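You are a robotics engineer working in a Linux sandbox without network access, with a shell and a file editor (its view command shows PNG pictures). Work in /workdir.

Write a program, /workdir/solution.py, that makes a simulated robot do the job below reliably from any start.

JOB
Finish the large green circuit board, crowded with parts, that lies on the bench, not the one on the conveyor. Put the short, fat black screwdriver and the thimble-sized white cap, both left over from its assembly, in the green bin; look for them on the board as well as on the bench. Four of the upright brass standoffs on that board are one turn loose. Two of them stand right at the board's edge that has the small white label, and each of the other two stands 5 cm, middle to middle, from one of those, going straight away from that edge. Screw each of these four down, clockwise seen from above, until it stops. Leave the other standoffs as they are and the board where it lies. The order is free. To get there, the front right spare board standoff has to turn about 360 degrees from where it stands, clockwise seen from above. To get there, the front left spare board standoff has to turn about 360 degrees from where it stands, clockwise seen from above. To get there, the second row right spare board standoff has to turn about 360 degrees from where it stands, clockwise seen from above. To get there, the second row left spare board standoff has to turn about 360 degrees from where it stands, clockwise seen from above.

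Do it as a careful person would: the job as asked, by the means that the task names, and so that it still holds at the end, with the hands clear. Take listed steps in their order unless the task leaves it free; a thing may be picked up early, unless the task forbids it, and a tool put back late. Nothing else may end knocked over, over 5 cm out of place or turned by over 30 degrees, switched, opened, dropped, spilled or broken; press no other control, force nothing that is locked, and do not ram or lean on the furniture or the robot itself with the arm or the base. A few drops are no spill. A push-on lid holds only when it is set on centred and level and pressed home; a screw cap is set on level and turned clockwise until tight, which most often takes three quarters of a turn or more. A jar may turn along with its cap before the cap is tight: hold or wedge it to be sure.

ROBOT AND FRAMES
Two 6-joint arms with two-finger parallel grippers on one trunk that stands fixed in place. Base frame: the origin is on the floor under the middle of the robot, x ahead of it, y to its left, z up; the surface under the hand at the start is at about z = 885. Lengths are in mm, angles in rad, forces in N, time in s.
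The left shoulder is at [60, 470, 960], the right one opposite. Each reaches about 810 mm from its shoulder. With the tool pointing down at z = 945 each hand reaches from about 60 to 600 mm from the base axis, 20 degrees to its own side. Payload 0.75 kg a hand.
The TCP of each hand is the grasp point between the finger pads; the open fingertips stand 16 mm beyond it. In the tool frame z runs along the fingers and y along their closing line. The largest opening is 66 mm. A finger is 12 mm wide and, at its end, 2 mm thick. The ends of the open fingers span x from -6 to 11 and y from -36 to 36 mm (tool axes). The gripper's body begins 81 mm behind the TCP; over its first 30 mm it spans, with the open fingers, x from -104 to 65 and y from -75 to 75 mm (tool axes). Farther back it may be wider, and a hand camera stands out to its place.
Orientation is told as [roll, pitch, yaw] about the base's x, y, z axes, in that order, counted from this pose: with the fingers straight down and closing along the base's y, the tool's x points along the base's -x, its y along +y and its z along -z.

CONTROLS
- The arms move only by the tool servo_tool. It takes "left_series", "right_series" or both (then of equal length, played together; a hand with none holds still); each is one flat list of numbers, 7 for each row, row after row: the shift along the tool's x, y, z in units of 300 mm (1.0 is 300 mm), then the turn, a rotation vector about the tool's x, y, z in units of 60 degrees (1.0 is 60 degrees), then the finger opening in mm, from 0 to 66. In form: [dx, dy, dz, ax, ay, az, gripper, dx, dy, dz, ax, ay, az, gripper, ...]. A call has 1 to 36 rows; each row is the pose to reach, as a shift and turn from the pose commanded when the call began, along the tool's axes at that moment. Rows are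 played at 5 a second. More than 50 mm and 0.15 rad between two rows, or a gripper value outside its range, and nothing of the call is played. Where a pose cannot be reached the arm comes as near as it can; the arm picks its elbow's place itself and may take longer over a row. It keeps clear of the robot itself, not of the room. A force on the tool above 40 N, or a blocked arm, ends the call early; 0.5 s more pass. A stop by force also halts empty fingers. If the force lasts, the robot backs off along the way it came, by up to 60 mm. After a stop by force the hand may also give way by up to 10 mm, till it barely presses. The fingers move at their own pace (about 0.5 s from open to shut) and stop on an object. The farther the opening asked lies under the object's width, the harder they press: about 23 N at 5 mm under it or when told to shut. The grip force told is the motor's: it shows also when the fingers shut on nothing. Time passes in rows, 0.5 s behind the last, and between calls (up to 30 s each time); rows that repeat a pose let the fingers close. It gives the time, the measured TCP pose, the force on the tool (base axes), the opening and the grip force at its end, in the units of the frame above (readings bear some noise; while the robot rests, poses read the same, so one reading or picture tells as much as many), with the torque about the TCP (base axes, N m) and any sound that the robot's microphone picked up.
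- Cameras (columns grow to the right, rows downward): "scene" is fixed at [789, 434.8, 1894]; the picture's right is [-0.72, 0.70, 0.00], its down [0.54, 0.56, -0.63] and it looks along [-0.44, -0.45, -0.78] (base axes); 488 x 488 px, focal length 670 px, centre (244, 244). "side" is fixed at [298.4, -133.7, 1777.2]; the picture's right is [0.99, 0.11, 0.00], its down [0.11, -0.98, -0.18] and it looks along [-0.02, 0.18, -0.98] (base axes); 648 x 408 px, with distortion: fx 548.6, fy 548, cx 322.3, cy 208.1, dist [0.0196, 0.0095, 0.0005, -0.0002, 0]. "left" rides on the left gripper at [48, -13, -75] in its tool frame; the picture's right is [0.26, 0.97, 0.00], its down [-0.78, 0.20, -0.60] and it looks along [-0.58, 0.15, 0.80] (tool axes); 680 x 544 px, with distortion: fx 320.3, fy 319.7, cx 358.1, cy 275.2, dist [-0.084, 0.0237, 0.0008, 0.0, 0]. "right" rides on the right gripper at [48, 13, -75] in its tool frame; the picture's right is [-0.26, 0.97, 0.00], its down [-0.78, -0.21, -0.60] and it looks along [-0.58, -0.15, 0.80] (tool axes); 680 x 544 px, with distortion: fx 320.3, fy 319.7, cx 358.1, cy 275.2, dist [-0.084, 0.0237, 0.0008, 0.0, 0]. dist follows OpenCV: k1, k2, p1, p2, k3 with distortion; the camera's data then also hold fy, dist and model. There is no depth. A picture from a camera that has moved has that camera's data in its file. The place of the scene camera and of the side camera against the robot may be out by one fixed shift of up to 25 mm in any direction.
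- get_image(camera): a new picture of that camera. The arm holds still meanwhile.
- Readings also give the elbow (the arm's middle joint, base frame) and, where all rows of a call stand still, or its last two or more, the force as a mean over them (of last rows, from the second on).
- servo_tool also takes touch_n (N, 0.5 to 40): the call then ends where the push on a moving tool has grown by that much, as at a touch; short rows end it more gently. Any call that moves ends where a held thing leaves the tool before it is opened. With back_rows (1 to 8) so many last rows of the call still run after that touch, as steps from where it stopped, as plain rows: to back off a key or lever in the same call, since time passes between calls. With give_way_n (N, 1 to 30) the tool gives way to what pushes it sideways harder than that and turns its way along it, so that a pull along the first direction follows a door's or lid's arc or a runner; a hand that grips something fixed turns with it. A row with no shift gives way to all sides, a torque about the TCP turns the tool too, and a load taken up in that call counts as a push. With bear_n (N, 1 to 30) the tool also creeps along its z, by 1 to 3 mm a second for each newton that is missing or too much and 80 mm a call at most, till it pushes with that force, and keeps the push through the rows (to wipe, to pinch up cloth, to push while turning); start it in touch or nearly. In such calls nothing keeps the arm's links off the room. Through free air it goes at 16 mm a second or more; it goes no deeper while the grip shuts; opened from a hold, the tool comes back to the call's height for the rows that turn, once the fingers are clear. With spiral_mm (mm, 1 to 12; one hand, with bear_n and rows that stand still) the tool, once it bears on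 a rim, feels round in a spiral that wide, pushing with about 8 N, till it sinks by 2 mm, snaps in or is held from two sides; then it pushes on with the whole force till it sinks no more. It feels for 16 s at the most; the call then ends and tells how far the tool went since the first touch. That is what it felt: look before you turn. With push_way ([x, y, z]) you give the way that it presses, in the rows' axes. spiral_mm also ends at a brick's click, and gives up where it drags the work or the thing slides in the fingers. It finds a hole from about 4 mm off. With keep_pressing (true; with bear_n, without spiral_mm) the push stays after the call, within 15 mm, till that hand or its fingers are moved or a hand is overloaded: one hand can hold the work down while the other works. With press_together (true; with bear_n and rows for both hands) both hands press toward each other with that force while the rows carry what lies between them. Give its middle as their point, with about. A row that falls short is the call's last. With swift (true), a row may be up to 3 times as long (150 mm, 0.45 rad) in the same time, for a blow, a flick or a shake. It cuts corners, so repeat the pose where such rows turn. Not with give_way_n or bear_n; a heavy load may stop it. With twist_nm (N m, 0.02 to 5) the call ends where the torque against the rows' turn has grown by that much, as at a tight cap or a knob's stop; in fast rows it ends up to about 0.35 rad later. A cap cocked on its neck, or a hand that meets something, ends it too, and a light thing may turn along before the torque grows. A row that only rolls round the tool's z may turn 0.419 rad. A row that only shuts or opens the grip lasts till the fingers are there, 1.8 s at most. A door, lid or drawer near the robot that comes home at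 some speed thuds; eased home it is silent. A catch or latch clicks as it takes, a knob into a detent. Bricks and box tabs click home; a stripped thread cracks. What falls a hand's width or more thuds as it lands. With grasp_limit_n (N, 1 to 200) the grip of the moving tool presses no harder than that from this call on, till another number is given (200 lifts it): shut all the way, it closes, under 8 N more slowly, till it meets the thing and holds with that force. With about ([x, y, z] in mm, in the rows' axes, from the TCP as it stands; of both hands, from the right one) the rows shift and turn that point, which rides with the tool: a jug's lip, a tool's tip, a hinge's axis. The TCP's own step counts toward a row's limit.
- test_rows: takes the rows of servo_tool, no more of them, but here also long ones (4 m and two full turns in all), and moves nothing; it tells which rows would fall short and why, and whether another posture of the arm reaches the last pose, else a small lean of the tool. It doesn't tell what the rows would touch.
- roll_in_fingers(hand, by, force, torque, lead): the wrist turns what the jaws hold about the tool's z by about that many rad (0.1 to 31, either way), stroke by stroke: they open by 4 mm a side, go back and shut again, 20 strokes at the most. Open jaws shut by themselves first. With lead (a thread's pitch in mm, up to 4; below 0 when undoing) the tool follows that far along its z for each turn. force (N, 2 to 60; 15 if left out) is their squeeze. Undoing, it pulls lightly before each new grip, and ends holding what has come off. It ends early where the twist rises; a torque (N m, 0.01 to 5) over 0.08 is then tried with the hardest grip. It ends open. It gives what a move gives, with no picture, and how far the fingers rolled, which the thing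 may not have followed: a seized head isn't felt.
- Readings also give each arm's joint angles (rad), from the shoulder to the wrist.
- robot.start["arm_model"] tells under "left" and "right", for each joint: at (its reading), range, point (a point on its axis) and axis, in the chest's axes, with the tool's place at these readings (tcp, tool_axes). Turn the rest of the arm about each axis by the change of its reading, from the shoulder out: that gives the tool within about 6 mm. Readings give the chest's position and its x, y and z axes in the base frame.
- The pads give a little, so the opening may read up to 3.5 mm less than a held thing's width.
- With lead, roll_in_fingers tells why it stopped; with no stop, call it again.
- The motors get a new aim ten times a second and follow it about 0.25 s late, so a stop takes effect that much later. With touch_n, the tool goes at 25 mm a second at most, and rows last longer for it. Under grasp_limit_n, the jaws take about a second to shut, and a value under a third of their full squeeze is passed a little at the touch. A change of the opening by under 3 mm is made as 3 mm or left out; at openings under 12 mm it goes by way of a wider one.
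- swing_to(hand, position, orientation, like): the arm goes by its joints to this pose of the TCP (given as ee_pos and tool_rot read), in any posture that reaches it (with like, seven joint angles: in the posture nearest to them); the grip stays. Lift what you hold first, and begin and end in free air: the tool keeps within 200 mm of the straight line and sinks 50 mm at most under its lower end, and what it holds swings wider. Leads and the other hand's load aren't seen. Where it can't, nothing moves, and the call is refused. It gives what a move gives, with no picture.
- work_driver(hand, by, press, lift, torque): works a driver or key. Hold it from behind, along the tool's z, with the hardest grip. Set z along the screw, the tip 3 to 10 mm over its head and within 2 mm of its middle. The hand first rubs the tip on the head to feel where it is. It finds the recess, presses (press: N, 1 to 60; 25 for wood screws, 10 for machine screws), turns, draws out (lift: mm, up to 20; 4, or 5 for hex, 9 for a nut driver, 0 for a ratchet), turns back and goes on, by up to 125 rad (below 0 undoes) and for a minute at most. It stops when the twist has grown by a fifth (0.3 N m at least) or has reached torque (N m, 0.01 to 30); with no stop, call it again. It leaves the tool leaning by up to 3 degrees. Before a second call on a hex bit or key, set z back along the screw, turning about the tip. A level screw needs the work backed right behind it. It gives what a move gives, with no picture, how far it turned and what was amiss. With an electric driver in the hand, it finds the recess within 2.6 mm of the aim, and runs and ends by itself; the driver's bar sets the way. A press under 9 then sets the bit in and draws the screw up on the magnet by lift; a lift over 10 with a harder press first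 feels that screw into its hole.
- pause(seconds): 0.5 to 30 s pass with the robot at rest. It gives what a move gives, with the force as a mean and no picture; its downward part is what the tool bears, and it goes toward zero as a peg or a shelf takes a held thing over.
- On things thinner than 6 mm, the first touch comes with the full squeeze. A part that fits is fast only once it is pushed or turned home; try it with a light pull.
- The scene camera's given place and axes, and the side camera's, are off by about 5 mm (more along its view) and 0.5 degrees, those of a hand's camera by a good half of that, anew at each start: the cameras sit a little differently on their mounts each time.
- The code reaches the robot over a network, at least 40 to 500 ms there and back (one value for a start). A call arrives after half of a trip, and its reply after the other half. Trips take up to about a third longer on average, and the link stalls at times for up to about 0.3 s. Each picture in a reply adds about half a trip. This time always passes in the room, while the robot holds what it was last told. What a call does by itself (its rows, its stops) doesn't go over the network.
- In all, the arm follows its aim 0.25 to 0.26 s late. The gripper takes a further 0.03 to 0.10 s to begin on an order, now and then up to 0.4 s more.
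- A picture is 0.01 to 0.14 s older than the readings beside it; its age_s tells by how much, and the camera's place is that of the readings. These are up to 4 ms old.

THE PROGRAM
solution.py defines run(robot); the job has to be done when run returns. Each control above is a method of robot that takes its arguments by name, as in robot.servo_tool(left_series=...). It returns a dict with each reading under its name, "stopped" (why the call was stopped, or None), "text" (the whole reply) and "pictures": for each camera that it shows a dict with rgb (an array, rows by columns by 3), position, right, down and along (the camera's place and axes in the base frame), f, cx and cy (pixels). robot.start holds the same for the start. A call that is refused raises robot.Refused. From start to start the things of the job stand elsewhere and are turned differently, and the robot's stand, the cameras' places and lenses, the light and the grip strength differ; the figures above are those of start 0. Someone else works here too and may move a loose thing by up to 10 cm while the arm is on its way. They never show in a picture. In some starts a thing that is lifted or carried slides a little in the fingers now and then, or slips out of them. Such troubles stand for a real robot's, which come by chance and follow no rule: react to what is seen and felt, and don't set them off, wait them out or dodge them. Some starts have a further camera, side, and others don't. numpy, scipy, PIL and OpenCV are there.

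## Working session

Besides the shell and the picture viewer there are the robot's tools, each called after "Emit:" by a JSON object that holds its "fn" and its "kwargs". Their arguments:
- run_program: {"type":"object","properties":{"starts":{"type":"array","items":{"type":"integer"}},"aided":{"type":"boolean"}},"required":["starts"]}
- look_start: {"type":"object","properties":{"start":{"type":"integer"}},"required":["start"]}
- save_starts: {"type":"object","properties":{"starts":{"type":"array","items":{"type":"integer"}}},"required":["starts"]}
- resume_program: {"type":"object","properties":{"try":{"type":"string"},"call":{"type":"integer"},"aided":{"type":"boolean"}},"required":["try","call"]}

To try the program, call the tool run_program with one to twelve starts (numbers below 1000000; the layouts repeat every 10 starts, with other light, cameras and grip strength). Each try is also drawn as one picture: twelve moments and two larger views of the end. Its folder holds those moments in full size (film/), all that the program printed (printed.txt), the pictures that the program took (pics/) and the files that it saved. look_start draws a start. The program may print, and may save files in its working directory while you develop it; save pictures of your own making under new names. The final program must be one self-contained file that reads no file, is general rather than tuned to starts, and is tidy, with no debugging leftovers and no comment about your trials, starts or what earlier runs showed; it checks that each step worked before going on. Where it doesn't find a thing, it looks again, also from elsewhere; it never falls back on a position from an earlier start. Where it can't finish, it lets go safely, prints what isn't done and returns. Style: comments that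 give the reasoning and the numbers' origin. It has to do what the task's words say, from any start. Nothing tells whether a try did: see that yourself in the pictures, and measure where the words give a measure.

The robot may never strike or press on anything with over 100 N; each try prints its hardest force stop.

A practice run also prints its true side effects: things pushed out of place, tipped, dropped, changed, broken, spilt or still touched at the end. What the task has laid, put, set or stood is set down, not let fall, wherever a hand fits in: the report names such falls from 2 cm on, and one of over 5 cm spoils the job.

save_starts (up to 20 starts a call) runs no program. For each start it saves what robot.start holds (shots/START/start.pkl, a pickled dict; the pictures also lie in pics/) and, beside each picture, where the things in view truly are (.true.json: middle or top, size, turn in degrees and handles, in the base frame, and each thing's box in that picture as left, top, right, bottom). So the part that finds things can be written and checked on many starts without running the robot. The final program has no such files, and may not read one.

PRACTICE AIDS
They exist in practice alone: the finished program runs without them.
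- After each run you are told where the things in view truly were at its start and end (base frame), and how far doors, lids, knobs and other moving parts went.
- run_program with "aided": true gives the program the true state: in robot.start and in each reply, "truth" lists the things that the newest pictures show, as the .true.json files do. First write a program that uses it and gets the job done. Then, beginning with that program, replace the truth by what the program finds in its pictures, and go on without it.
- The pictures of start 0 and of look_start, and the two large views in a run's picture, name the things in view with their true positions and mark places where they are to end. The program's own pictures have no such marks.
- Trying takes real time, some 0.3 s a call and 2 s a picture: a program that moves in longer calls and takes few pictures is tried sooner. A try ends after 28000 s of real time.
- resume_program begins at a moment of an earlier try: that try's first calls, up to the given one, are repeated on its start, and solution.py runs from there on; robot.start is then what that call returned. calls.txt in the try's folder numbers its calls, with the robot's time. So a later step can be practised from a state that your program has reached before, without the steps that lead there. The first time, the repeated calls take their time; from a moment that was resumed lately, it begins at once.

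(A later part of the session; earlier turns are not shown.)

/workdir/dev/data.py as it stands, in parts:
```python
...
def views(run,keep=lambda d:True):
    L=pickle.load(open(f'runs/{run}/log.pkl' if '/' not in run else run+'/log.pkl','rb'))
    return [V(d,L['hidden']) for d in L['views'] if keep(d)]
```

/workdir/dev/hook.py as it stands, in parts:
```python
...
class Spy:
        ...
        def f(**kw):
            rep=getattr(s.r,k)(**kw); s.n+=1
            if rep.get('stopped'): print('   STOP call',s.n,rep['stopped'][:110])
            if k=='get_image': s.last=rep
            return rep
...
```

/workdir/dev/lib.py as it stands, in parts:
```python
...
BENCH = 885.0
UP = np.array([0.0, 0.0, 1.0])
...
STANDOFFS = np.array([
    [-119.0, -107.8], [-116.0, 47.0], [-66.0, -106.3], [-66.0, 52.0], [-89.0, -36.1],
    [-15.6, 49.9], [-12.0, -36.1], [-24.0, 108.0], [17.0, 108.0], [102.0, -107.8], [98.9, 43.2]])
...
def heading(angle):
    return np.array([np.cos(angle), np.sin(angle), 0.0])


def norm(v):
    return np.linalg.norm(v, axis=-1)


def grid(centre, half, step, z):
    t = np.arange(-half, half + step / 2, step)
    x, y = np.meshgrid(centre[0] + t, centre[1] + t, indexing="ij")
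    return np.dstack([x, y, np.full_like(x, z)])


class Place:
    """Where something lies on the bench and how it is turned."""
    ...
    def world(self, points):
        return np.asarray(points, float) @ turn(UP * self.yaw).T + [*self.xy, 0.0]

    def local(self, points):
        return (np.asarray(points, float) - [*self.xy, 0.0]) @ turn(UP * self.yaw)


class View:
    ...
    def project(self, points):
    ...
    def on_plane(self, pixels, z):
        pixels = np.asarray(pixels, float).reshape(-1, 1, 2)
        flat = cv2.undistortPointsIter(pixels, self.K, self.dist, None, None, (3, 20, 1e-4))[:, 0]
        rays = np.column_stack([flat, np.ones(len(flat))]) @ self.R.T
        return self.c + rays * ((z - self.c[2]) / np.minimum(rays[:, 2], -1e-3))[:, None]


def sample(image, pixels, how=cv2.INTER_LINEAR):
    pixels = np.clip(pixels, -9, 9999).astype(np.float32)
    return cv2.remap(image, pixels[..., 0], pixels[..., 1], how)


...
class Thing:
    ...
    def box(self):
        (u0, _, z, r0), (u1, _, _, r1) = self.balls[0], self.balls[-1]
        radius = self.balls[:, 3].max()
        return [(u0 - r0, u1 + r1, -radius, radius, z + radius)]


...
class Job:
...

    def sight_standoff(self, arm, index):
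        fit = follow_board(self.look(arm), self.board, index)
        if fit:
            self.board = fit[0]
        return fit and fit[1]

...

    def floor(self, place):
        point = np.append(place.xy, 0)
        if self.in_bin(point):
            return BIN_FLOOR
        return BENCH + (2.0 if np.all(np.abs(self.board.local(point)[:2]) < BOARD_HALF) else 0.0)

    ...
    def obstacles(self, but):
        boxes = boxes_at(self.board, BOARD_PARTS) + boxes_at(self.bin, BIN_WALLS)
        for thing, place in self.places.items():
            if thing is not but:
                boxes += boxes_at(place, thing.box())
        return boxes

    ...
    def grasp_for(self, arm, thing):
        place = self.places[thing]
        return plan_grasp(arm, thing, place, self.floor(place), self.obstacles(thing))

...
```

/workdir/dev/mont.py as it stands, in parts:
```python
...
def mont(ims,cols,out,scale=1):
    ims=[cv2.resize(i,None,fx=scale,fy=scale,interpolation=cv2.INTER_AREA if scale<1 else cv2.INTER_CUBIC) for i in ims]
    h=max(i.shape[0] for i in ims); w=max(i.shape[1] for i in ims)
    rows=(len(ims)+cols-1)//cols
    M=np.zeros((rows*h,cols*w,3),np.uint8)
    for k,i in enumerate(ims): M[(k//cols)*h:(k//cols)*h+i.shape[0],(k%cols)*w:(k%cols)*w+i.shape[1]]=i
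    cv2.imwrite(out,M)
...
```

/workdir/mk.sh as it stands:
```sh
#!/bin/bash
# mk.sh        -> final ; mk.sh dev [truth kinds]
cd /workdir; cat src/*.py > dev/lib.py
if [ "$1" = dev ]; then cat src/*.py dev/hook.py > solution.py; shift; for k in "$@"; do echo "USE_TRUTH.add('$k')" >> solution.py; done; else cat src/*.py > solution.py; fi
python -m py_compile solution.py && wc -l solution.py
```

View /workdir/v/a.png

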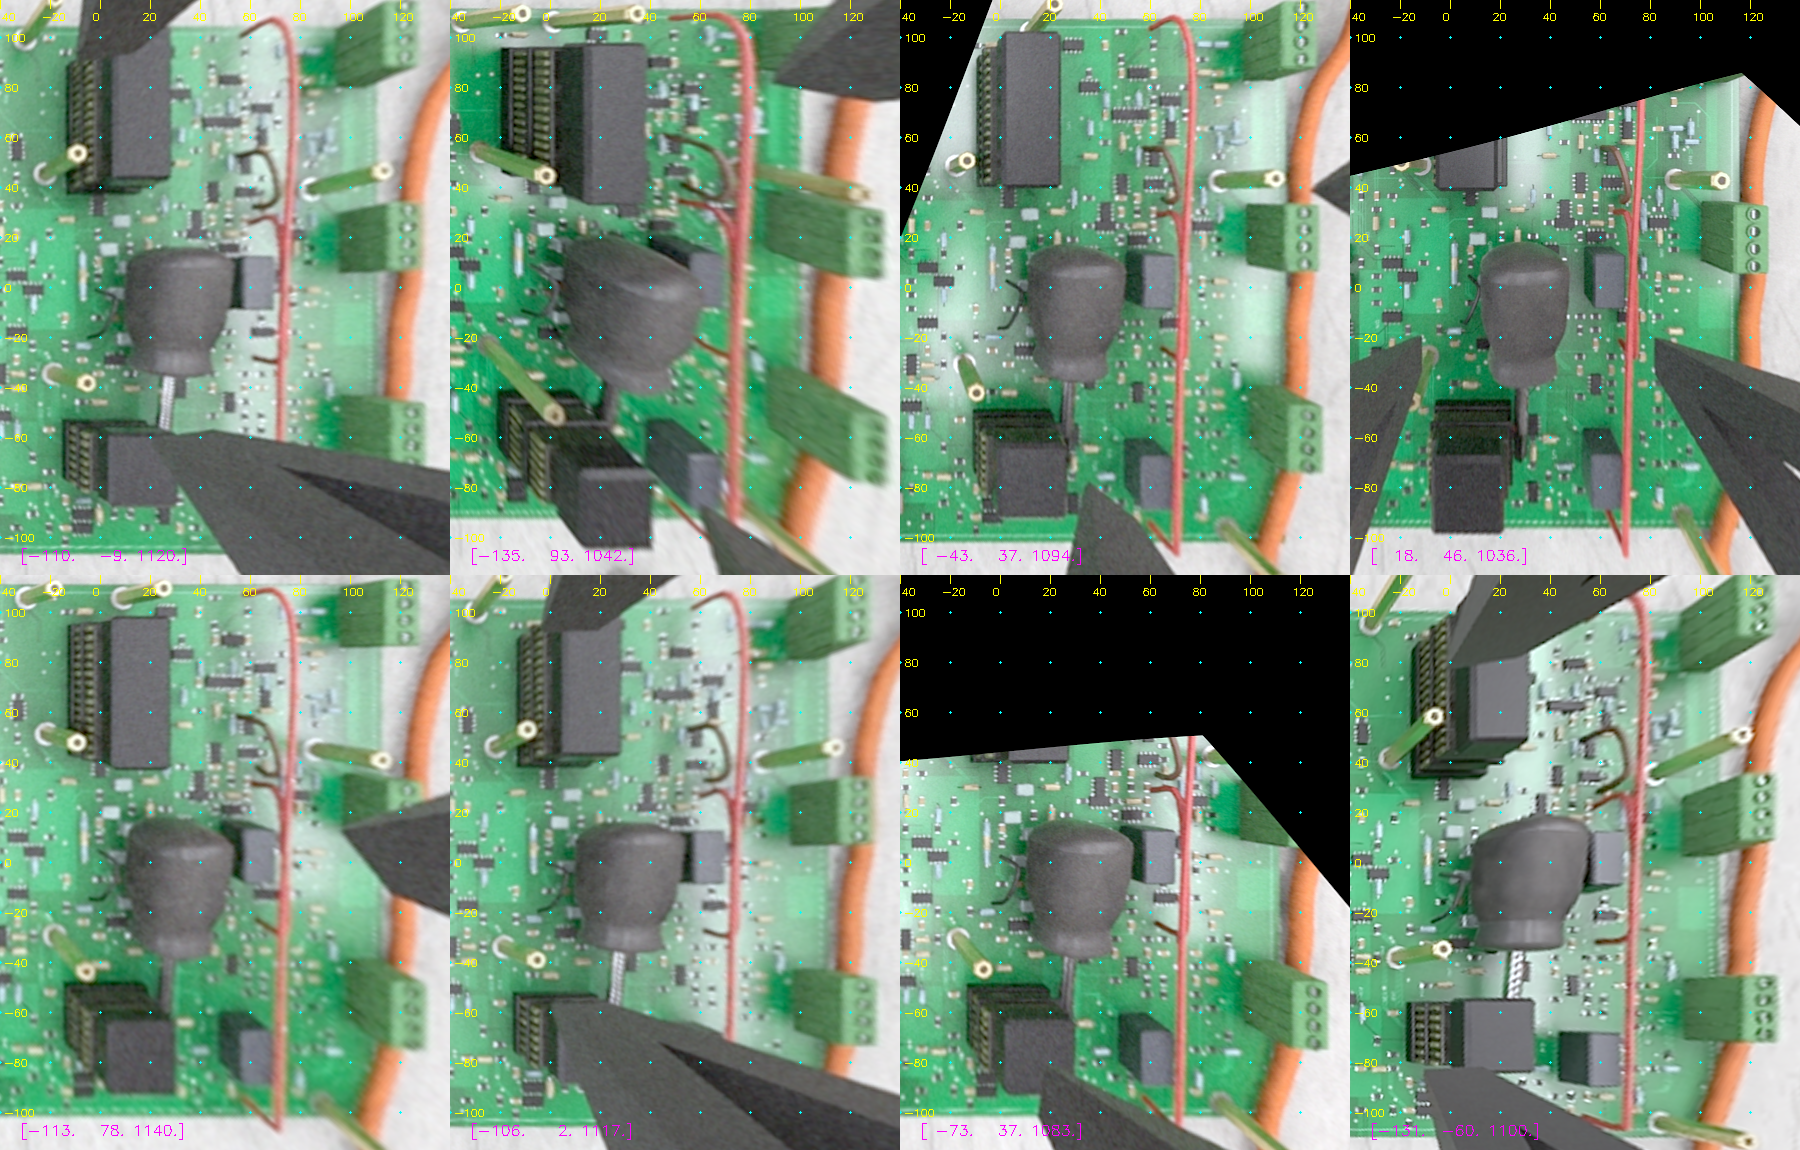

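```bash
cd /workdir; cat >> dev/data.py <<'E'
RUNS=['009_start0','010_start1','011_start2','011_start3','010_start4','010_start5','011_start6','011_start7','011_start8','011_start9']
E
cat > dev/u4.py <<'E'
import sys; sys.path.insert(0,'dev')
from data import *; from lib import *; from mont import mont
ims=[]
for run in RUNS:
  row=[]
  for v in views(run,lambda d:'sight_standoff' not in d['why'] and 'to_bin' not in d['why']):
    if 'cap' not in v.T or not v.T['cap'][4]: continue
    xy=v.T['cap'][0]; z=v.T['cap'][2]
    P=grid(xy,30,.4,z+9); px=v.project(P); c=px[75,75]
    if not(10<c[0]<670 and 10<c[1]<500) or v.arm.hidden[int(c[1]),int(c[0])]: continue
    im=np.clip(sample(v.image,px,cv2.INTER_CUBIC),0,1.3)/1.3
    im=(255*im).astype(np.uint8)[...,::-1].copy()
    d=np.append(xy,z)-v.c
    cv2.putText(im,'%d %s %d %d'%(v.n,v.why[-2][:3],norm(d),np.degrees(np.arccos(-d[2]/norm(d)))),(2,12),0,.4,(255,0,255))
    row.append((z>896,im))
  a=[i for b,i in row if not b][-8:]; b=[i for b,i in row if b][:3]
  a+= [np.zeros_like(row[0][1])]*(8-len(a)); b+=[np.zeros_like(row[0][1])]*(3-len(b))
  ims+=a+b
mont(ims,11,'v/a.png',1)
E
python dev/u4.py
```

```text
(no output)
```

View /workdir/v/a.png

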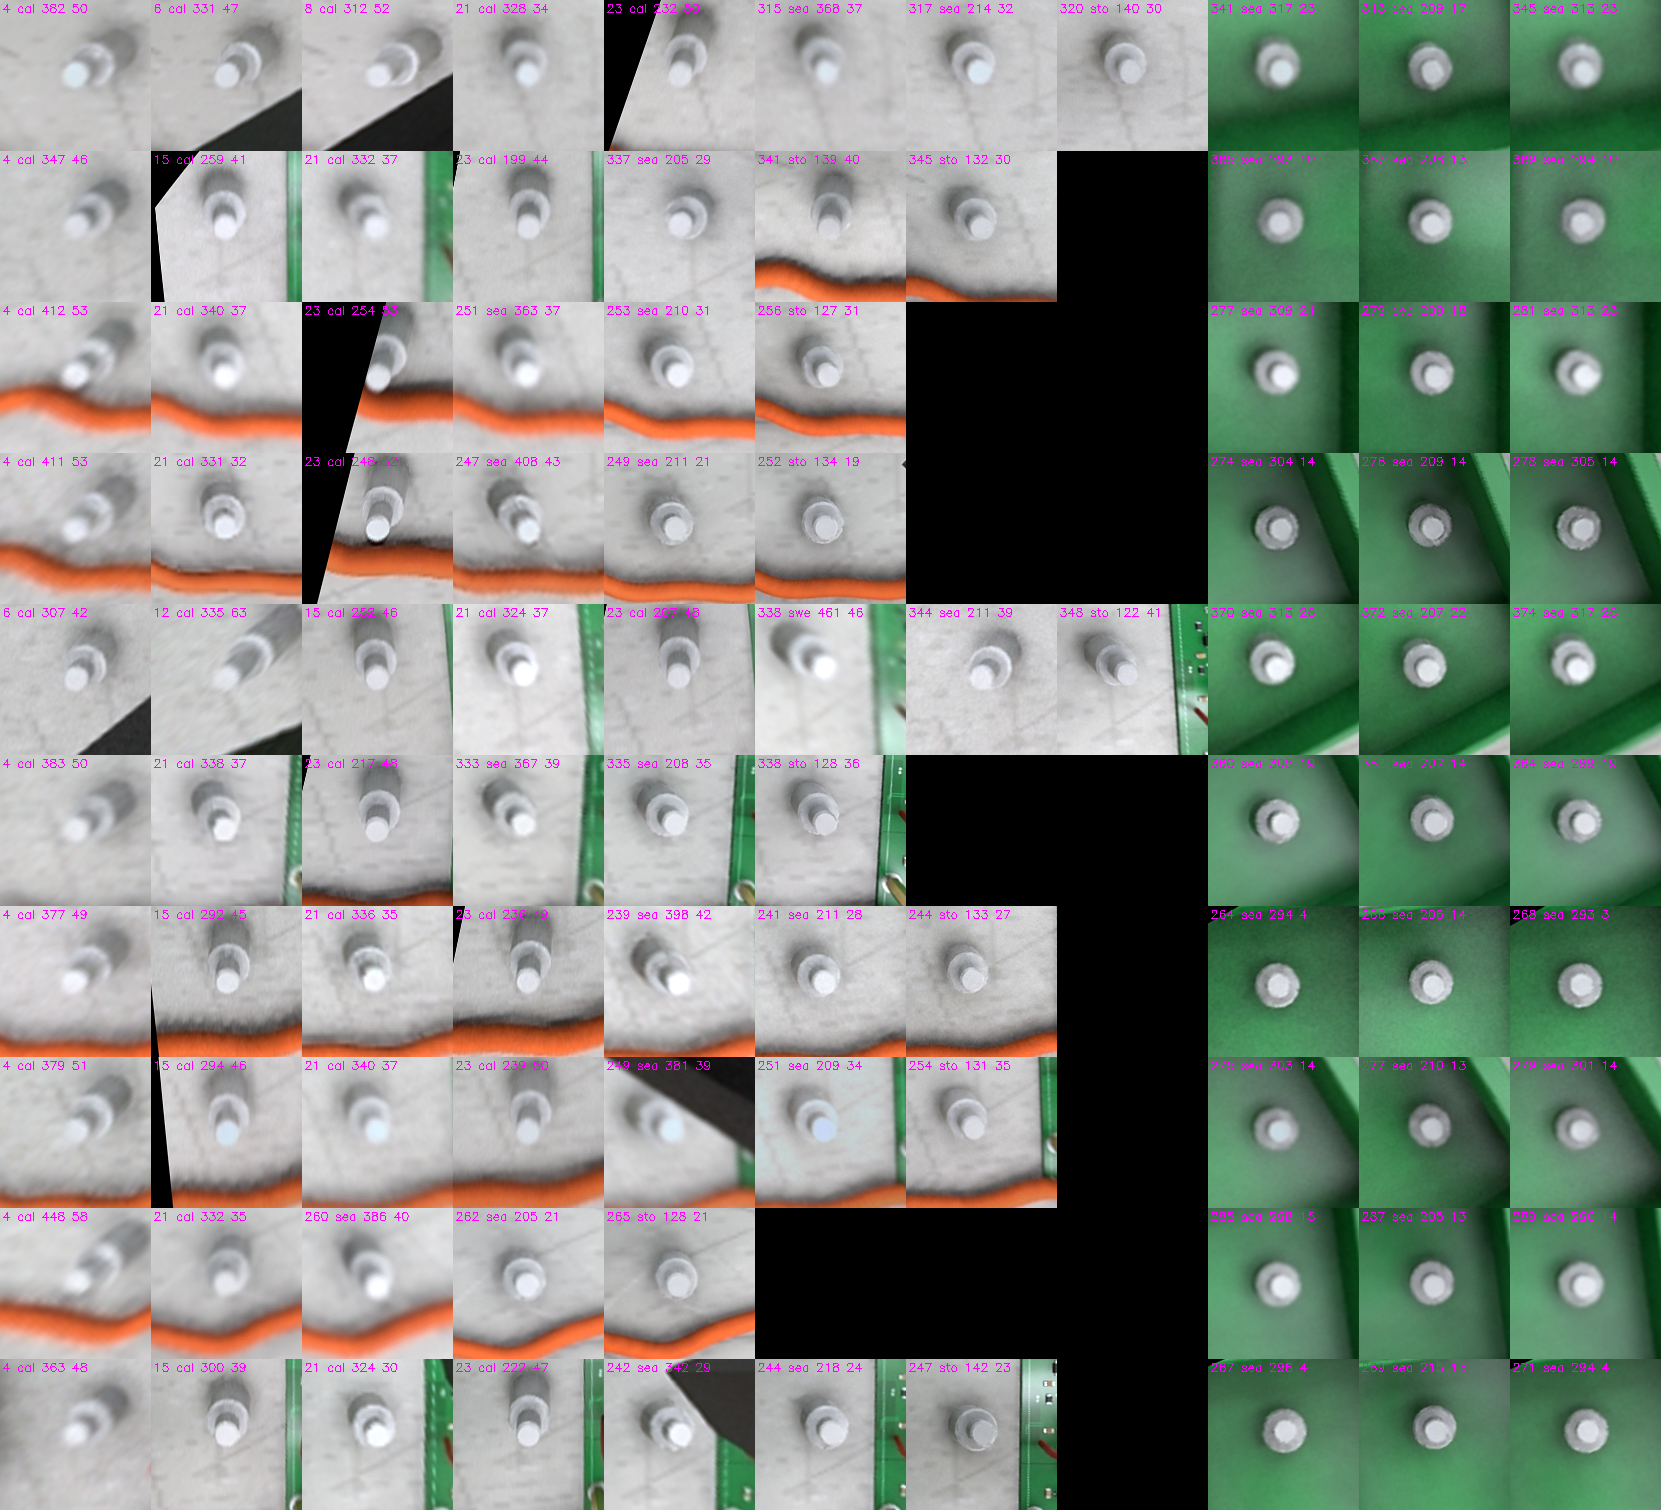

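```bash
cd /workdir; cat > src/d_things.py <<'E'


BIN_HALF = np.array([81.5, 53.0])
BIN_FLOOR_HALF = np.array([72.0, 44.0])
BIN_FLOOR, BIN_RIM = BENCH + 3.0, BENCH + 44.0
BIN_WALLS = [wall for inset, top in ((0, 20), (4, 44)) for wall in (
    (-82, -72 - inset, -53, 53, top), (72 + inset, 82, -53, 53, top),
    (-82, 82, -53, -44 - inset, top), (-82, 82, 44 + inset, 53, top))]
BLACK_PARTS = [(-4, 24, -83, -53, 32), (-4, 23, 40, 98, 32), (57, 69, -8, 13, 18), (57, 69, -88, -67, 18)]
BOARD_PARTS = ([(-128, 128, -114, 114, 5), (-128, -60, -114, 114, 28), (105, 128, -114, 114, 25), (70, 78, -114, 114, 20)]
               + BLACK_PARTS + [(u - 4, u + 4, v - 4, v + 4, 33) for u, v in STANDOFFS])
HANDLE = [(-21.5, 11.0), (-19, 15.5), (-13, 17.8), (-3, 18.0), (7, 16.8), (17, 12.8), (21, 12.2), (25, 13.0), (28, 12.5)]
HANDLE_AXIS = 16.5


def corners(u0, u1, v0, v1, top, bottom=0.0):
    return np.array(list(itertools.product((u0, u1), (v0, v1), (BENCH + bottom, BENCH + top))))


def circle(radius):
    return radius * np.array([heading(angle) for angle in np.arange(16) * np.pi / 8])


def disc(radius):
    size = 2 * int(round(radius)) + 1
    return cv2.getStructuringElement(cv2.MORPH_ELLIPSE, (size, size))


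class Patch:
    def __init__(self, view, centre, half, step, z):
        self.view, self.step = view, step
        self.points = grid(centre, half, step, z)
        pixels = view.project(self.points)
        self.colour = sample(view.image, pixels)
        self.high, self.low = self.colour.max(2), self.colour.min(2)
        self.grey = self.high - self.low < 0.06 + 0.14 * self.high
        steep = norm(self.points[..., :2] - view.c[:2]) < 1.8 * (view.c[2] - z)
        self.seen = steep & (sample(np.float32(~view.arm.hidden), pixels) > 0.9)

    def covered(self, solids):
        eye, origin = self.view.c, self.points[0, 0]
        canvas = np.zeros(self.points.shape[:2], np.uint8)
        for solid in solids:
            cast = eye + (solid - eye) * (origin[2] - eye[2]) / (solid[:, 2:] - eye[2])
            cells = np.int32(np.round(16 * (cast - origin)[:, 1::-1] / self.step))
            cv2.fillConvexPoly(canvas, cv2.convexHull(cells), 1, shift=4)
        return canvas

    def around(self, image, inner, outer):
        kernel = np.float32(disc(outer / self.step))
        hole = disc(inner / self.step) if inner else np.zeros((1, 1))
        kernel -= np.pad(hole, (len(kernel) - len(hole)) // 2)
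        return cv2.filter2D(np.float32(image), -1, kernel / kernel.sum())

    def peaks(self, score, least, apart, count):
        score = score + 1e-7 * np.arange(len(score))[:, None] + 1e-9 * np.arange(len(score))
        cells = np.argwhere((score >= cv2.dilate(score, disc(apart / self.step))) & (score > least))
        cells = sorted(map(tuple, cells), key=lambda cell: -score[cell])
        return [self.points[cell] for cell in cells[:count]]


def wide_patch(view, step, z):
    return Patch(view, view.on_plane([[view.K[0, 2], 170]], z)[0], min(1.2 * (view.c[2] - z), 330), step, z)


def best_of(places):
    return max(filter(None, places), key=lambda place: place.score, default=None)


def fit_outline(view, evidence, solids, guess, z, size, band, stages):
    for step, reach, yaws in stages:
        patch, frame = Patch(view, guess.xy, size + reach, step, z), Patch(view, guess.xy, size, step, z)
        signs, fits = np.float32(evidence(patch)), []
        shifts = grid([0, 0], reach, step, 0)
        for yaw in guess.yaw + np.radians(yaws):
            shape = frame.covered(Place(guess.xy, yaw).world(solids))
            inner, outer = shape - cv2.erode(shape, disc(band / step)), cv2.dilate(shape, disc(band / step)) - shape
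            kernel = np.float32(inner / inner.sum() - outer / outer.sum()) / 2
            score = cv2.matchTemplate(signs, kernel, cv2.TM_CCORR) - 2e-4 * norm(shifts)
            cell = np.unravel_index(score.argmax(), score.shape)
            fits.append(Place(guess.xy + shifts[cell][:2], yaw, score[cell]))
        guess = best_of(fits)
    return guess


def spot_bin(view, scene):
    def evidence(patch):
        red, green, blue = np.moveaxis(cv2.blur(patch.colour, (3, 3)), 2, 0)
        is_green = green > 1.25 * np.maximum(red, blue) + 0.03
        board = patch.covered([scene.board.world(corners(-132, 132, -118, 118, 25))]) > 0
        return np.where(is_green, 1.0, np.where(patch.high < 0.45, 0.0, -1.0)) * (patch.seen & ~board)

    patch = wide_patch(view, 4.0, BIN_RIM)
    solid = np.vstack([corners(-81.5, 81.5, -53, 53, 44, 41), corners(-74, 74, -46, 46, 0)])
    stages = [(3.0, 75, np.arange(0, 180, 6)), (2.0, 12, np.arange(-6, 7, 2)), (1.0, 4, np.arange(-2, 3, 1))]
    found = best_of(fit_outline(view, evidence, [solid], Place(point), BIN_RIM, 150, 7, stages)
                    for point in patch.peaks(patch.around(evidence(patch) > 0, 0, 60), 0.15, 90, 2))
    return found if found and found.score > 0.25 else None


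def spot_screwdriver(view, scene):
    def evidence(patch):
        fixed = patch.covered([scene.board.world(corners(*box)) for box in BLACK_PARTS]) > 0
        return np.where(patch.grey & (patch.high < 0.5), 1.0 * ~fixed, -1.0) * patch.seen

    z = BENCH + 1.5 + HANDLE_AXIS
    rings = [circle(radius)[:, ::-1] + [u, 0, z] for u, radius in HANDLE]
    solids = [np.vstack(pair) for pair in zip(rings, rings[1:])]
    patch = wide_patch(view, 2.0, z)
    signs = evidence(patch)
    blobs = patch.around(signs, 0, 14) - patch.around(signs > 0, 32, 40)
    stages = [(1.0, 16, np.arange(0, 360, 15)), (0.5, 3, np.arange(-12, 13, 3))]
    found = best_of(fit_outline(view, evidence, solids, Place(point), z, 50, 4, stages)
                    for point in patch.peaks(blobs, 0.3, 25, 3))
    return found if found and found.score > 0.4 else None


def match_cap(view, point, floor):
    patch, frame = (Patch(view, point, half, 0.5, floor + 18) for half in (25, 20))
    base = np.append(point[:2], floor)

    def drum(radius, low, high):
        return frame.covered([np.vstack([base + circle(radius) + height * UP for height in (low, high)])])

    near = cv2.dilate(drum(9, 0, 11) | drum(4.7, 11, 18), disc(6))
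    ground = np.median(frame.low[near == 0]) / max(np.median(frame.low[drum(3, 18, 18) > 0]), 0.1)
    model = min(ground, 0.95) * (1 - 0.4 * cv2.GaussianBlur(np.float32(drum(9, 0, 0)), (0, 0), 6))
    for radius, low, high, shade in ((9, 0, 11, 0.55), (9, 11, 11, 0.8), (4.7, 11, 18, 0.58), (4.7, 18, 18, 1.0)):
        model[drum(radius, low, high) > 0] = shade
    score = cv2.matchTemplate(patch.low, cv2.GaussianBlur(model, (0, 0), 1.5), cv2.TM_CCOEFF_NORMED, mask=near)
    score = np.nan_to_num(score, posinf=0.0)
    cell = np.unravel_index(score.argmax(), score.shape)
    return Place(grid(point, 5, 0.5, 0)[cell], 0.0, score[cell])


def spot_cap(view, scene):
    patch = wide_patch(view, 1.0, BENCH + 19)
    top = patch.around(patch.low, 0, 3)
    plain = (patch.around(patch.grey & (patch.low > 0.35), 0, 7) > 0.7) & (patch.around(patch.seen, 0, 12) > 0.95)
    contrast = (1 - patch.around(patch.low, 5, 8) / np.maximum(top, 0.1)) * (plain & (top > 0.6))
    found = best_of(match_cap(view, point, scene.floor(point)) for point in patch.peaks(contrast, 0.07, 6, 25))
    return found if found and found.score > 0.5 else None


class Thing:
    def __init__(self, name, balls, hold, bite, width, opening, force, spot):
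        self.name, self.balls, self.hold, self.bite = name, np.array(balls, float), np.array(hold, float), bite
        self.width, self.opening, self.force, self.spot = width, opening, force, spot
        self.round = len(balls) == 1

    def boxes(self):
        return [(u - radius, u + radius, -radius, radius, z + radius + 3) for u, _, z, radius in self.balls]


CAP = Thing("cap", [(0, 0, 9, 9)], (0, 0, 7.0), 3.5, (7.0, 20.5), 34.0, 10.0, spot_cap)
SCREWDRIVER = Thing("screwdriver", [(-5, 0, 16.5, 16.5), (5, 0, 16.5, 16), (16, 0, 16.5, 12)] + [(u, 0, 16.5, 3) for u in range(34, 71, 9)],
                    (3, 0, 16.5), 5.0, (22.0, 39.0), 44.0, 200.0, spot_screwdriver)
E
python - <<'E'
s=open('/workdir/src/f_job.py').read()
s=s.replace("""    def floor(self, place):
        point = np.append(place.xy, 0)
""","""    def floor(self, point):
        point = np.append(point[:2], 0)
""").replace("self.floor(place)","self.floor(place.xy)").replace("thing.box()","thing.boxes()")
open('/workdir/src/f_job.py','w').write(s)
E
./mk.sh dev
cat > dev/ev.py <<'E'
import sys,time; sys.path.insert(0,'dev')
from data import *; from lib import *
import lib
from multiprocessing import Pool
cv2.setNumThreads(1)
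kind=sys.argv[1]; runs=sys.argv[2:] or RUNS
def scene(v):
    j=Job.__new__(Job); j.board=v.board; j.bin=v.bin; j.places={}
    if j.bin is None and 'bin' in v.T and v.n>100: j.bin=Place(*v.T['bin'][:2])
    return j
def one(run):
    out=[]
    for v in views(run,lambda d:'sight_standoff' not in d['why'] and (kind=='bin' or 'to_bin' not in d['why'])):
        t0=time.process_time(); f=getattr(lib,'spot_'+kind)(v,scene(v)); dt=time.process_time()-t0
        T=v.T.get(kind); vis=False; d=a=None
        if T:
            px=v.project(np.append(T[0],T[2])); vis=bool(15<px[0]<665 and 15<px[1]<530 and not v.arm.hidden[int(px[1]),int(px[0])])
        if f and T:
            d=norm(f.xy-T[0]); a=np.degrees(f.yaw-T[1]); a=0 if kind=='cap' else (a+90)%180-90 if kind=='bin' else (a+180)%360-180
        out.append(dict(run=run,n=v.n,why=v.why[-2][:5],vis=vis,s=f and f.score,d=d,a=a,dt=dt,xy=f and f.xy,dist=T and norm(np.append(T[0],T[2])-v.c),T=T))
    return out
if __name__=='__main__':
    res=sum(Pool(8).map(one,runs),[]); pickle.dump(res,open('/tmp/ev_%s.pkl'%kind,'wb'))
    np.set_printoptions(precision=2,suppress=True,linewidth=200)
    print('time',np.mean([r['dt'] for r in res]),max(r['dt'] for r in res))
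    good=[r for r in res if r['d'] is not None and r['d']<8 and abs(r['a'])<12]
    for w in sorted({r['why'] for r in res}):
        g=[r for r in good if r['why']==w]
        if g: print(w,'good',len(g),'of vis',sum(r['vis'] for r in res if r['why']==w),'score',np.percentile([r['s'] for r in g],[0,10,50]),'d',np.percentile([r['d'] for r in g],[50,90,100]),'a',np.percentile([abs(r['a']) for r in g],[50,90,100]))
    bad=[r for r in res if r['s'] and not any(r is g for g in good)]
    print('bad',len(bad)); 
    for r in sorted(bad,key=lambda r:-r['s'])[:14]: print('  ',r['run'],r['n'],r['why'],'vis' if r['vis'] else '-','s %.2f'%r['s'],r['d'] and 'd %.0f a %.0f'%(r['d'],r['a']),r['xy'].round())
    print('missed',[(r['run'][-1],r['n'],r['why'],int(r['dist'])) for r in res if r['vis'] and not r['s']][:40])
E
nproc; for k in bin screwdriver cap; do echo == $k; python dev/ev.py $k; done
```

```text
1147 solution.py
2
== bin
time 0.06598367874358975 0.1270918000000001
calib good 12 of vis 25 score [0.26 0.3  0.48] d [1.42 3.34 3.87] a [0.67 2.11 2.52]
searc good 54 of vis 67 score [0.25 0.38 0.51] d [2.54 4.69 7.78] a [1.27 2.84 4.31]
stow good 2 of vis 18 score [0.26 0.26 0.26] d [5.16 5.8  5.96] a [0.64 0.86 0.91]
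bad 22
   010_start1 21 calib vis s 0.55 d 9 a 1 [ 378. -178.]
   010_start4 338 sweep vis s 0.48 d 20 a 1 [ 437. -158.]
   011_start7 277 searc vis s 0.48 d 12 a 2 [ 422. -208.]
   010_start4 433 searc vis s 0.46 d 14 a 1 [ 442. -158.]
   010_start4 370 searc vis s 0.46 d 15 a 1 [ 442. -157.]
   010_start4 374 searc vis s 0.46 d 15 a 0 [ 442. -158.]
   010_start4 405 searc vis s 0.45 d 15 a 1 [ 441. -157.]
   010_start4 340 searc vis s 0.45 d 15 a 1 [ 442. -157.]
   011_start3 21 calib vis s 0.40 d 10 a -1 [ 277. -243.]
   009_start0 343 searc vis s 0.39 d 40 a 90 [ 389. -142.]
   010_start5 8 calib vis s 0.37 d 8 a -5 [339. -64.]
   011_start9 302 searc vis s 0.36 d 42 a 90 [ 405. -165.]
   011_start2 317 searc vis s 0.35 d 44 a -89 [ 357. -148.]
   011_start2 8 calib vis s 0.35 d 41 a 7 [380. -78.]
missed [('0', 331, 'stow', 119), ('0', 390, 'stow', 131), ('1', 8, 'calib', 397), ('1', 12, 'calib', 462), ('1', 375, 'stow', 389), ('1', 415, 'stow', 135), ('2', 285, 'searc', 318), ('2', 303, 'stow', 116), ('3', 8, 'calib', 386), ('3', 263, 'stow', 161), ('3', 299, 'stow', 127), ('4', 380, 'stow', 385), ('4', 423, 'stow', 136), ('5', 12, 'calib', 382), ('5', 371, 'stow', 326), ('5', 401, 'stow', 175), ('5', 414, 'stow', 135), ('6', 8, 'calib', 387), ('6', 254, 'stow', 119), ('7', 8, 'calib', 399), ('7', 12, 'calib', 459), ('7', 300, 'stow', 127), ('8', 8, 'calib', 413), ('8', 275, 'stow', 122), ('8', 311, 'stow', 120), ('9', 8, 'calib', 341)]
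== screwdriver
time 0.1595534359813084 0.23550819999999995
calib good 61 of vis 91 score [0.4  0.46 0.57] d [2.39 2.96 5.56] a [4.04 7.45 9.85]
searc good 51 of vis 60 score [0.51 0.58 0.68] d [3.19 5.32 7.02] a [ 2.92  5.44 11.44]
stow good 14 of vis 15 score [0.45 0.54 0.59] d [2.97 5.04 6.44] a [1.14 2.9  4.7 ]
bad 25
   009_start0 341 searc vis s 0.51 d 5 a -12 [472.  98.]
   011_start9 4 calib vis s 0.50 d 9 a 168 [387.  37.]
   011_start6 12 calib vis s 0.48 d 6 a 149 [399.  80.]
   011_start9 12 calib vis s 0.48 d 7 a 147 [389.  39.]
   011_start3 12 calib vis s 0.48 d 6 a 149 [403.  47.]
   010_start4 17 calib vis s 0.47 d 3 a 28 [462. 157.]
   010_start1 17 calib vis s 0.47 d 2 a 18 [414. 136.]
   011_start7 23 calib vis s 0.46 d 8 a 166 [455.  97.]
   011_start7 12 calib vis s 0.46 d 7 a 151 [449.  98.]
   010_start4 23 calib vis s 0.45 d 7 a 166 [464. 153.]
   011_start8 12 calib vis s 0.45 d 6 a 148 [441.  24.]
   010_start5 15 calib vis s 0.44 d 3 a 33 [422. 169.]
   010_start5 17 calib vis s 0.44 d 3 a 18 [422. 169.]
   011_start2 12 calib vis s 0.44 d 7 a 149 [453.  89.]
missed [('0', 317, 'searc', 299), ('1', 15, 'calib', 282), ('1', 19, 'calib', 204), ('2', 15, 'calib', 282), ('2', 253, 'searc', 304), ('3', 249, 'searc', 289), ('3', 276, 'searc', 395), ('4', 19, 'calib', 215), ('4', 338, 'sweep', 545), ('6', 19, 'calib', 208), ('6', 241, 'searc', 284), ('6', 266, 'searc', 445), ('7', 15, 'calib', 284), ('7', 19, 'calib', 213), ('7', 251, 'searc', 279), ('8', 21, 'calib', 351), ('8', 287, 'searc', 402), ('9', 10, 'calib', 350), ('9', 247, 'stow', 219)]
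== cap
time 0.22923416329906549 0.3091072800000001
calib good 12 of vis 41 score [0.74 0.88 0.92] d [0.69 1.38 1.47] a [0. 0. 0.]
searc good 60 of vis 73 score [0.81 0.87 0.93] d [1.81 3.37 4.45] a [0. 0. 0.]
stow good 11 of vis 16 score [0.75 0.84 0.85] d [2.21 3.67 3.93] a [0. 0. 0.]
bad 130
   011_start8 6 calib - s 0.84 d 357 a 0 [296.  49.]
   011_start9 6 calib - s 0.83 d 240 a 0 [247.  77.]
   011_start8 21 calib vis s 0.82 d 223 a 0 [ 406. -414.]
   010_start1 6 calib vis s 0.81 d 237 a 0 [267. 171.]
   010_start4 338 sweep vis s 0.81 d 92 a 0 [514. -70.]
   011_start7 6 calib - s 0.80 d 266 a 0 [306. 130.]
   011_start9 10 calib - s 0.80 d 417 a 0 [611. 282.]
   011_start6 6 calib - s 0.80 d 272 a 0 [257. 115.]
   010_start5 6 calib - s 0.80 d 256 a 0 [278. 211.]
   009_start0 6 calib vis s 0.80 d 270 a 0 [326. 138.]
   011_start7 21 calib vis s 0.79 d 282 a 0 [ 445. -318.]
   010_start4 10 calib - s 0.79 d 431 a 0 [660. 417.]
   009_start0 10 calib - s 0.79 d 452 a 0 [700. 331.]
   011_start9 19 calib - s 0.79 d 192 a 0 [254.   8.]
missed []
```

```bash
cd /workdir; cat > dev/u5.py <<'E'
import sys; sys.path.insert(0,'dev')
from data import *; from lib import *; from mont import mont
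from ev import scene
import lib
kind=sys.argv[1]; ims=[]
fo=lib.fit_outline; got=[]
def spy(view,evidence,solids,guess,z,size,band,stages):
    r=fo(view,evidence,solids,guess,z,size,band,stages); got.append((r,evidence,solids,z,size)); return r
lib.fit_outline=spy
for a in sys.argv[2:]:
    k,n=a.split(':'); run=RUNS[int(k)] if k.isdigit() else k
    v=views(run,lambda d:d['n']==int(n))[0]; got.clear(); getattr(lib,'spot_'+kind)(v,scene(v))
    if not got: print('no candidate',a); continue
    r,ev,solids,z,size=max(got,key=lambda g:g[0].score); T=Place(*v.T[kind][:2])
    p=Patch(v,T.xy,size,size/140,z); im=(np.clip(p.colour/1.2,0,1)**.7*255).astype(np.uint8)[...,::-1].copy()
    e=cv2.cvtColor(np.uint8(127+127*ev(p)),cv2.COLOR_GRAY2BGR)
    for pl,col in ((T,(255,255,0)),(r,(0,0,255))):
        c,_=cv2.findContours(p.covered(pl.world(solids)),cv2.RETR_EXTERNAL,cv2.CHAIN_APPROX_NONE)
        cv2.drawContours(e,c,-1,col,1)
        if pl is T: cv2.drawContours(im,c,-1,col,1)
    cv2.putText(im,a+' %.2f'%r.score,(3,14),0,.5,(255,0,255)); ims.append(np.vstack([im,e]))
mont(ims,6,'v/a.png',1)
E
python dev/u5.py bin 4:340 7:277 1:21 3:263 2:317 9:302; cp v/a.png v/b.png; python dev/u5.py screwdriver 4:377 4:380 4:407 4:410 4:435 6:12; python -c "
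import cv2,numpy as np
cv2.imwrite('v/a.png',np.vstack([cv2.imread('v/b.png'),cv2.imread('v/a.png')]))"
```

```text
(no output)
```

View /workdir/v/a.png

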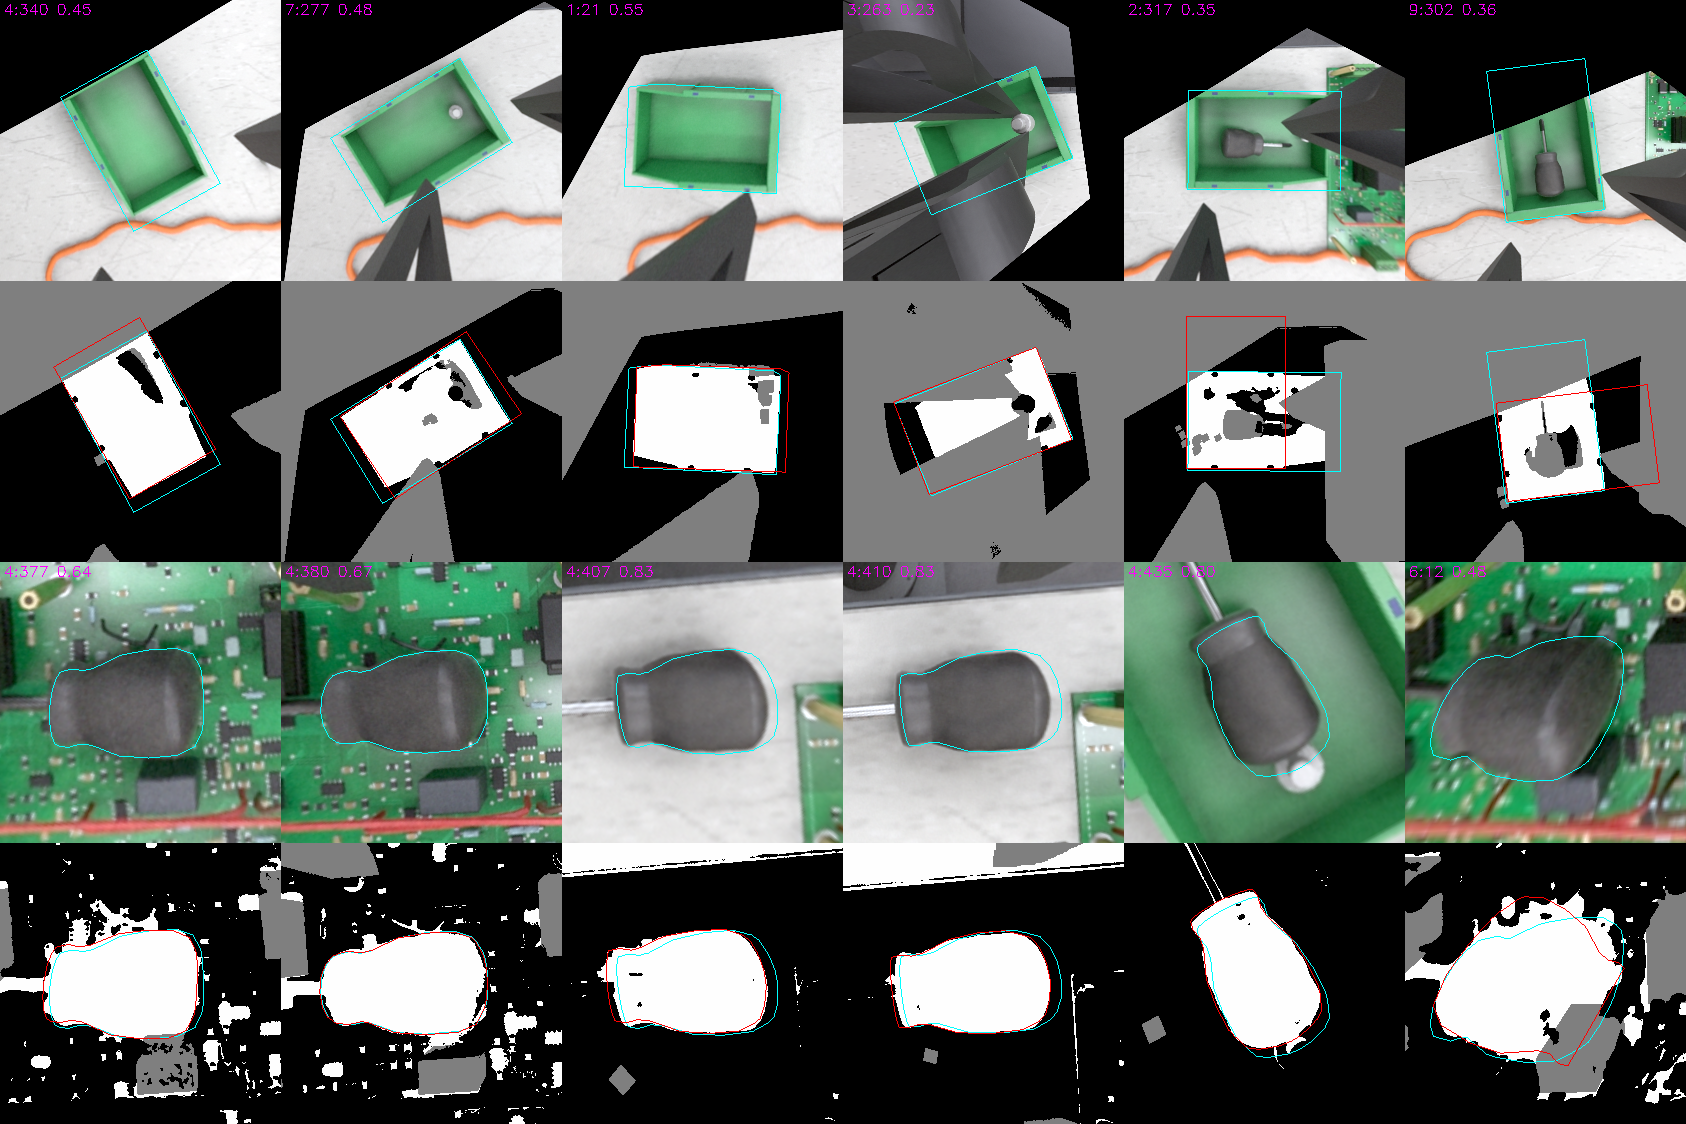

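```bash
cd /workdir; cat > dev/u6.py <<'E'
import sys; sys.path.insert(0,'dev')
from data import *; from lib import *; from mont import mont
ims=[]
for a in sys.argv[1:]:
    k,n=a.split(':'); run=RUNS[int(k)] if k.isdigit() else k
    v=views(run,lambda d:d['n']==int(n))[0]; T=Place(*v.T['bin'][:2])
    P=T.world(corners(-81.5,81.5,-53,53,44)); px=v.project(P); c=(px.min(0)+px.max(0))/2; h=(px.max(0)-px.min(0)).max()/2+6; s=230/h
    M=np.float32([[s,0,230-s*c[0]],[0,s,230-s*c[1]]])
    im=cv2.warpAffine((np.clip(v.image/1.1,0,1)**.6*255).astype(np.uint8)[...,::-1].copy(),M,(460,460),flags=cv2.INTER_CUBIC)
    f=lambda p:tuple(np.int32(np.round(v.project(T.world(p))@M[:,:2].T+M[:,2])))
    for u in (-81.5,81.5):
        for w in (-53,53):
            for z in (0,22,44): cv2.circle(im,f([u,w,BENCH+z]),2,(0,0,255) if u>0 else (255,0,0),-1)
    for u in range(-60,61,20):
        for w in (-53,53): cv2.circle(im,f([u,w,BENCH+44]),1,(0,255,255),-1)
    cv2.putText(im,a+str(np.round(T.local(v.c)-BENCH*UP)),(3,14),0,.5,(255,0,255)); ims.append(im)
mont(ims,4,'v/a.png',1)
E
python dev/u6.py 4:340 4:344 4:380 1:21 5:8 5:401 2:8 2:317 0:315 6:239 8:260 3:247
```

```text
(no output)
```

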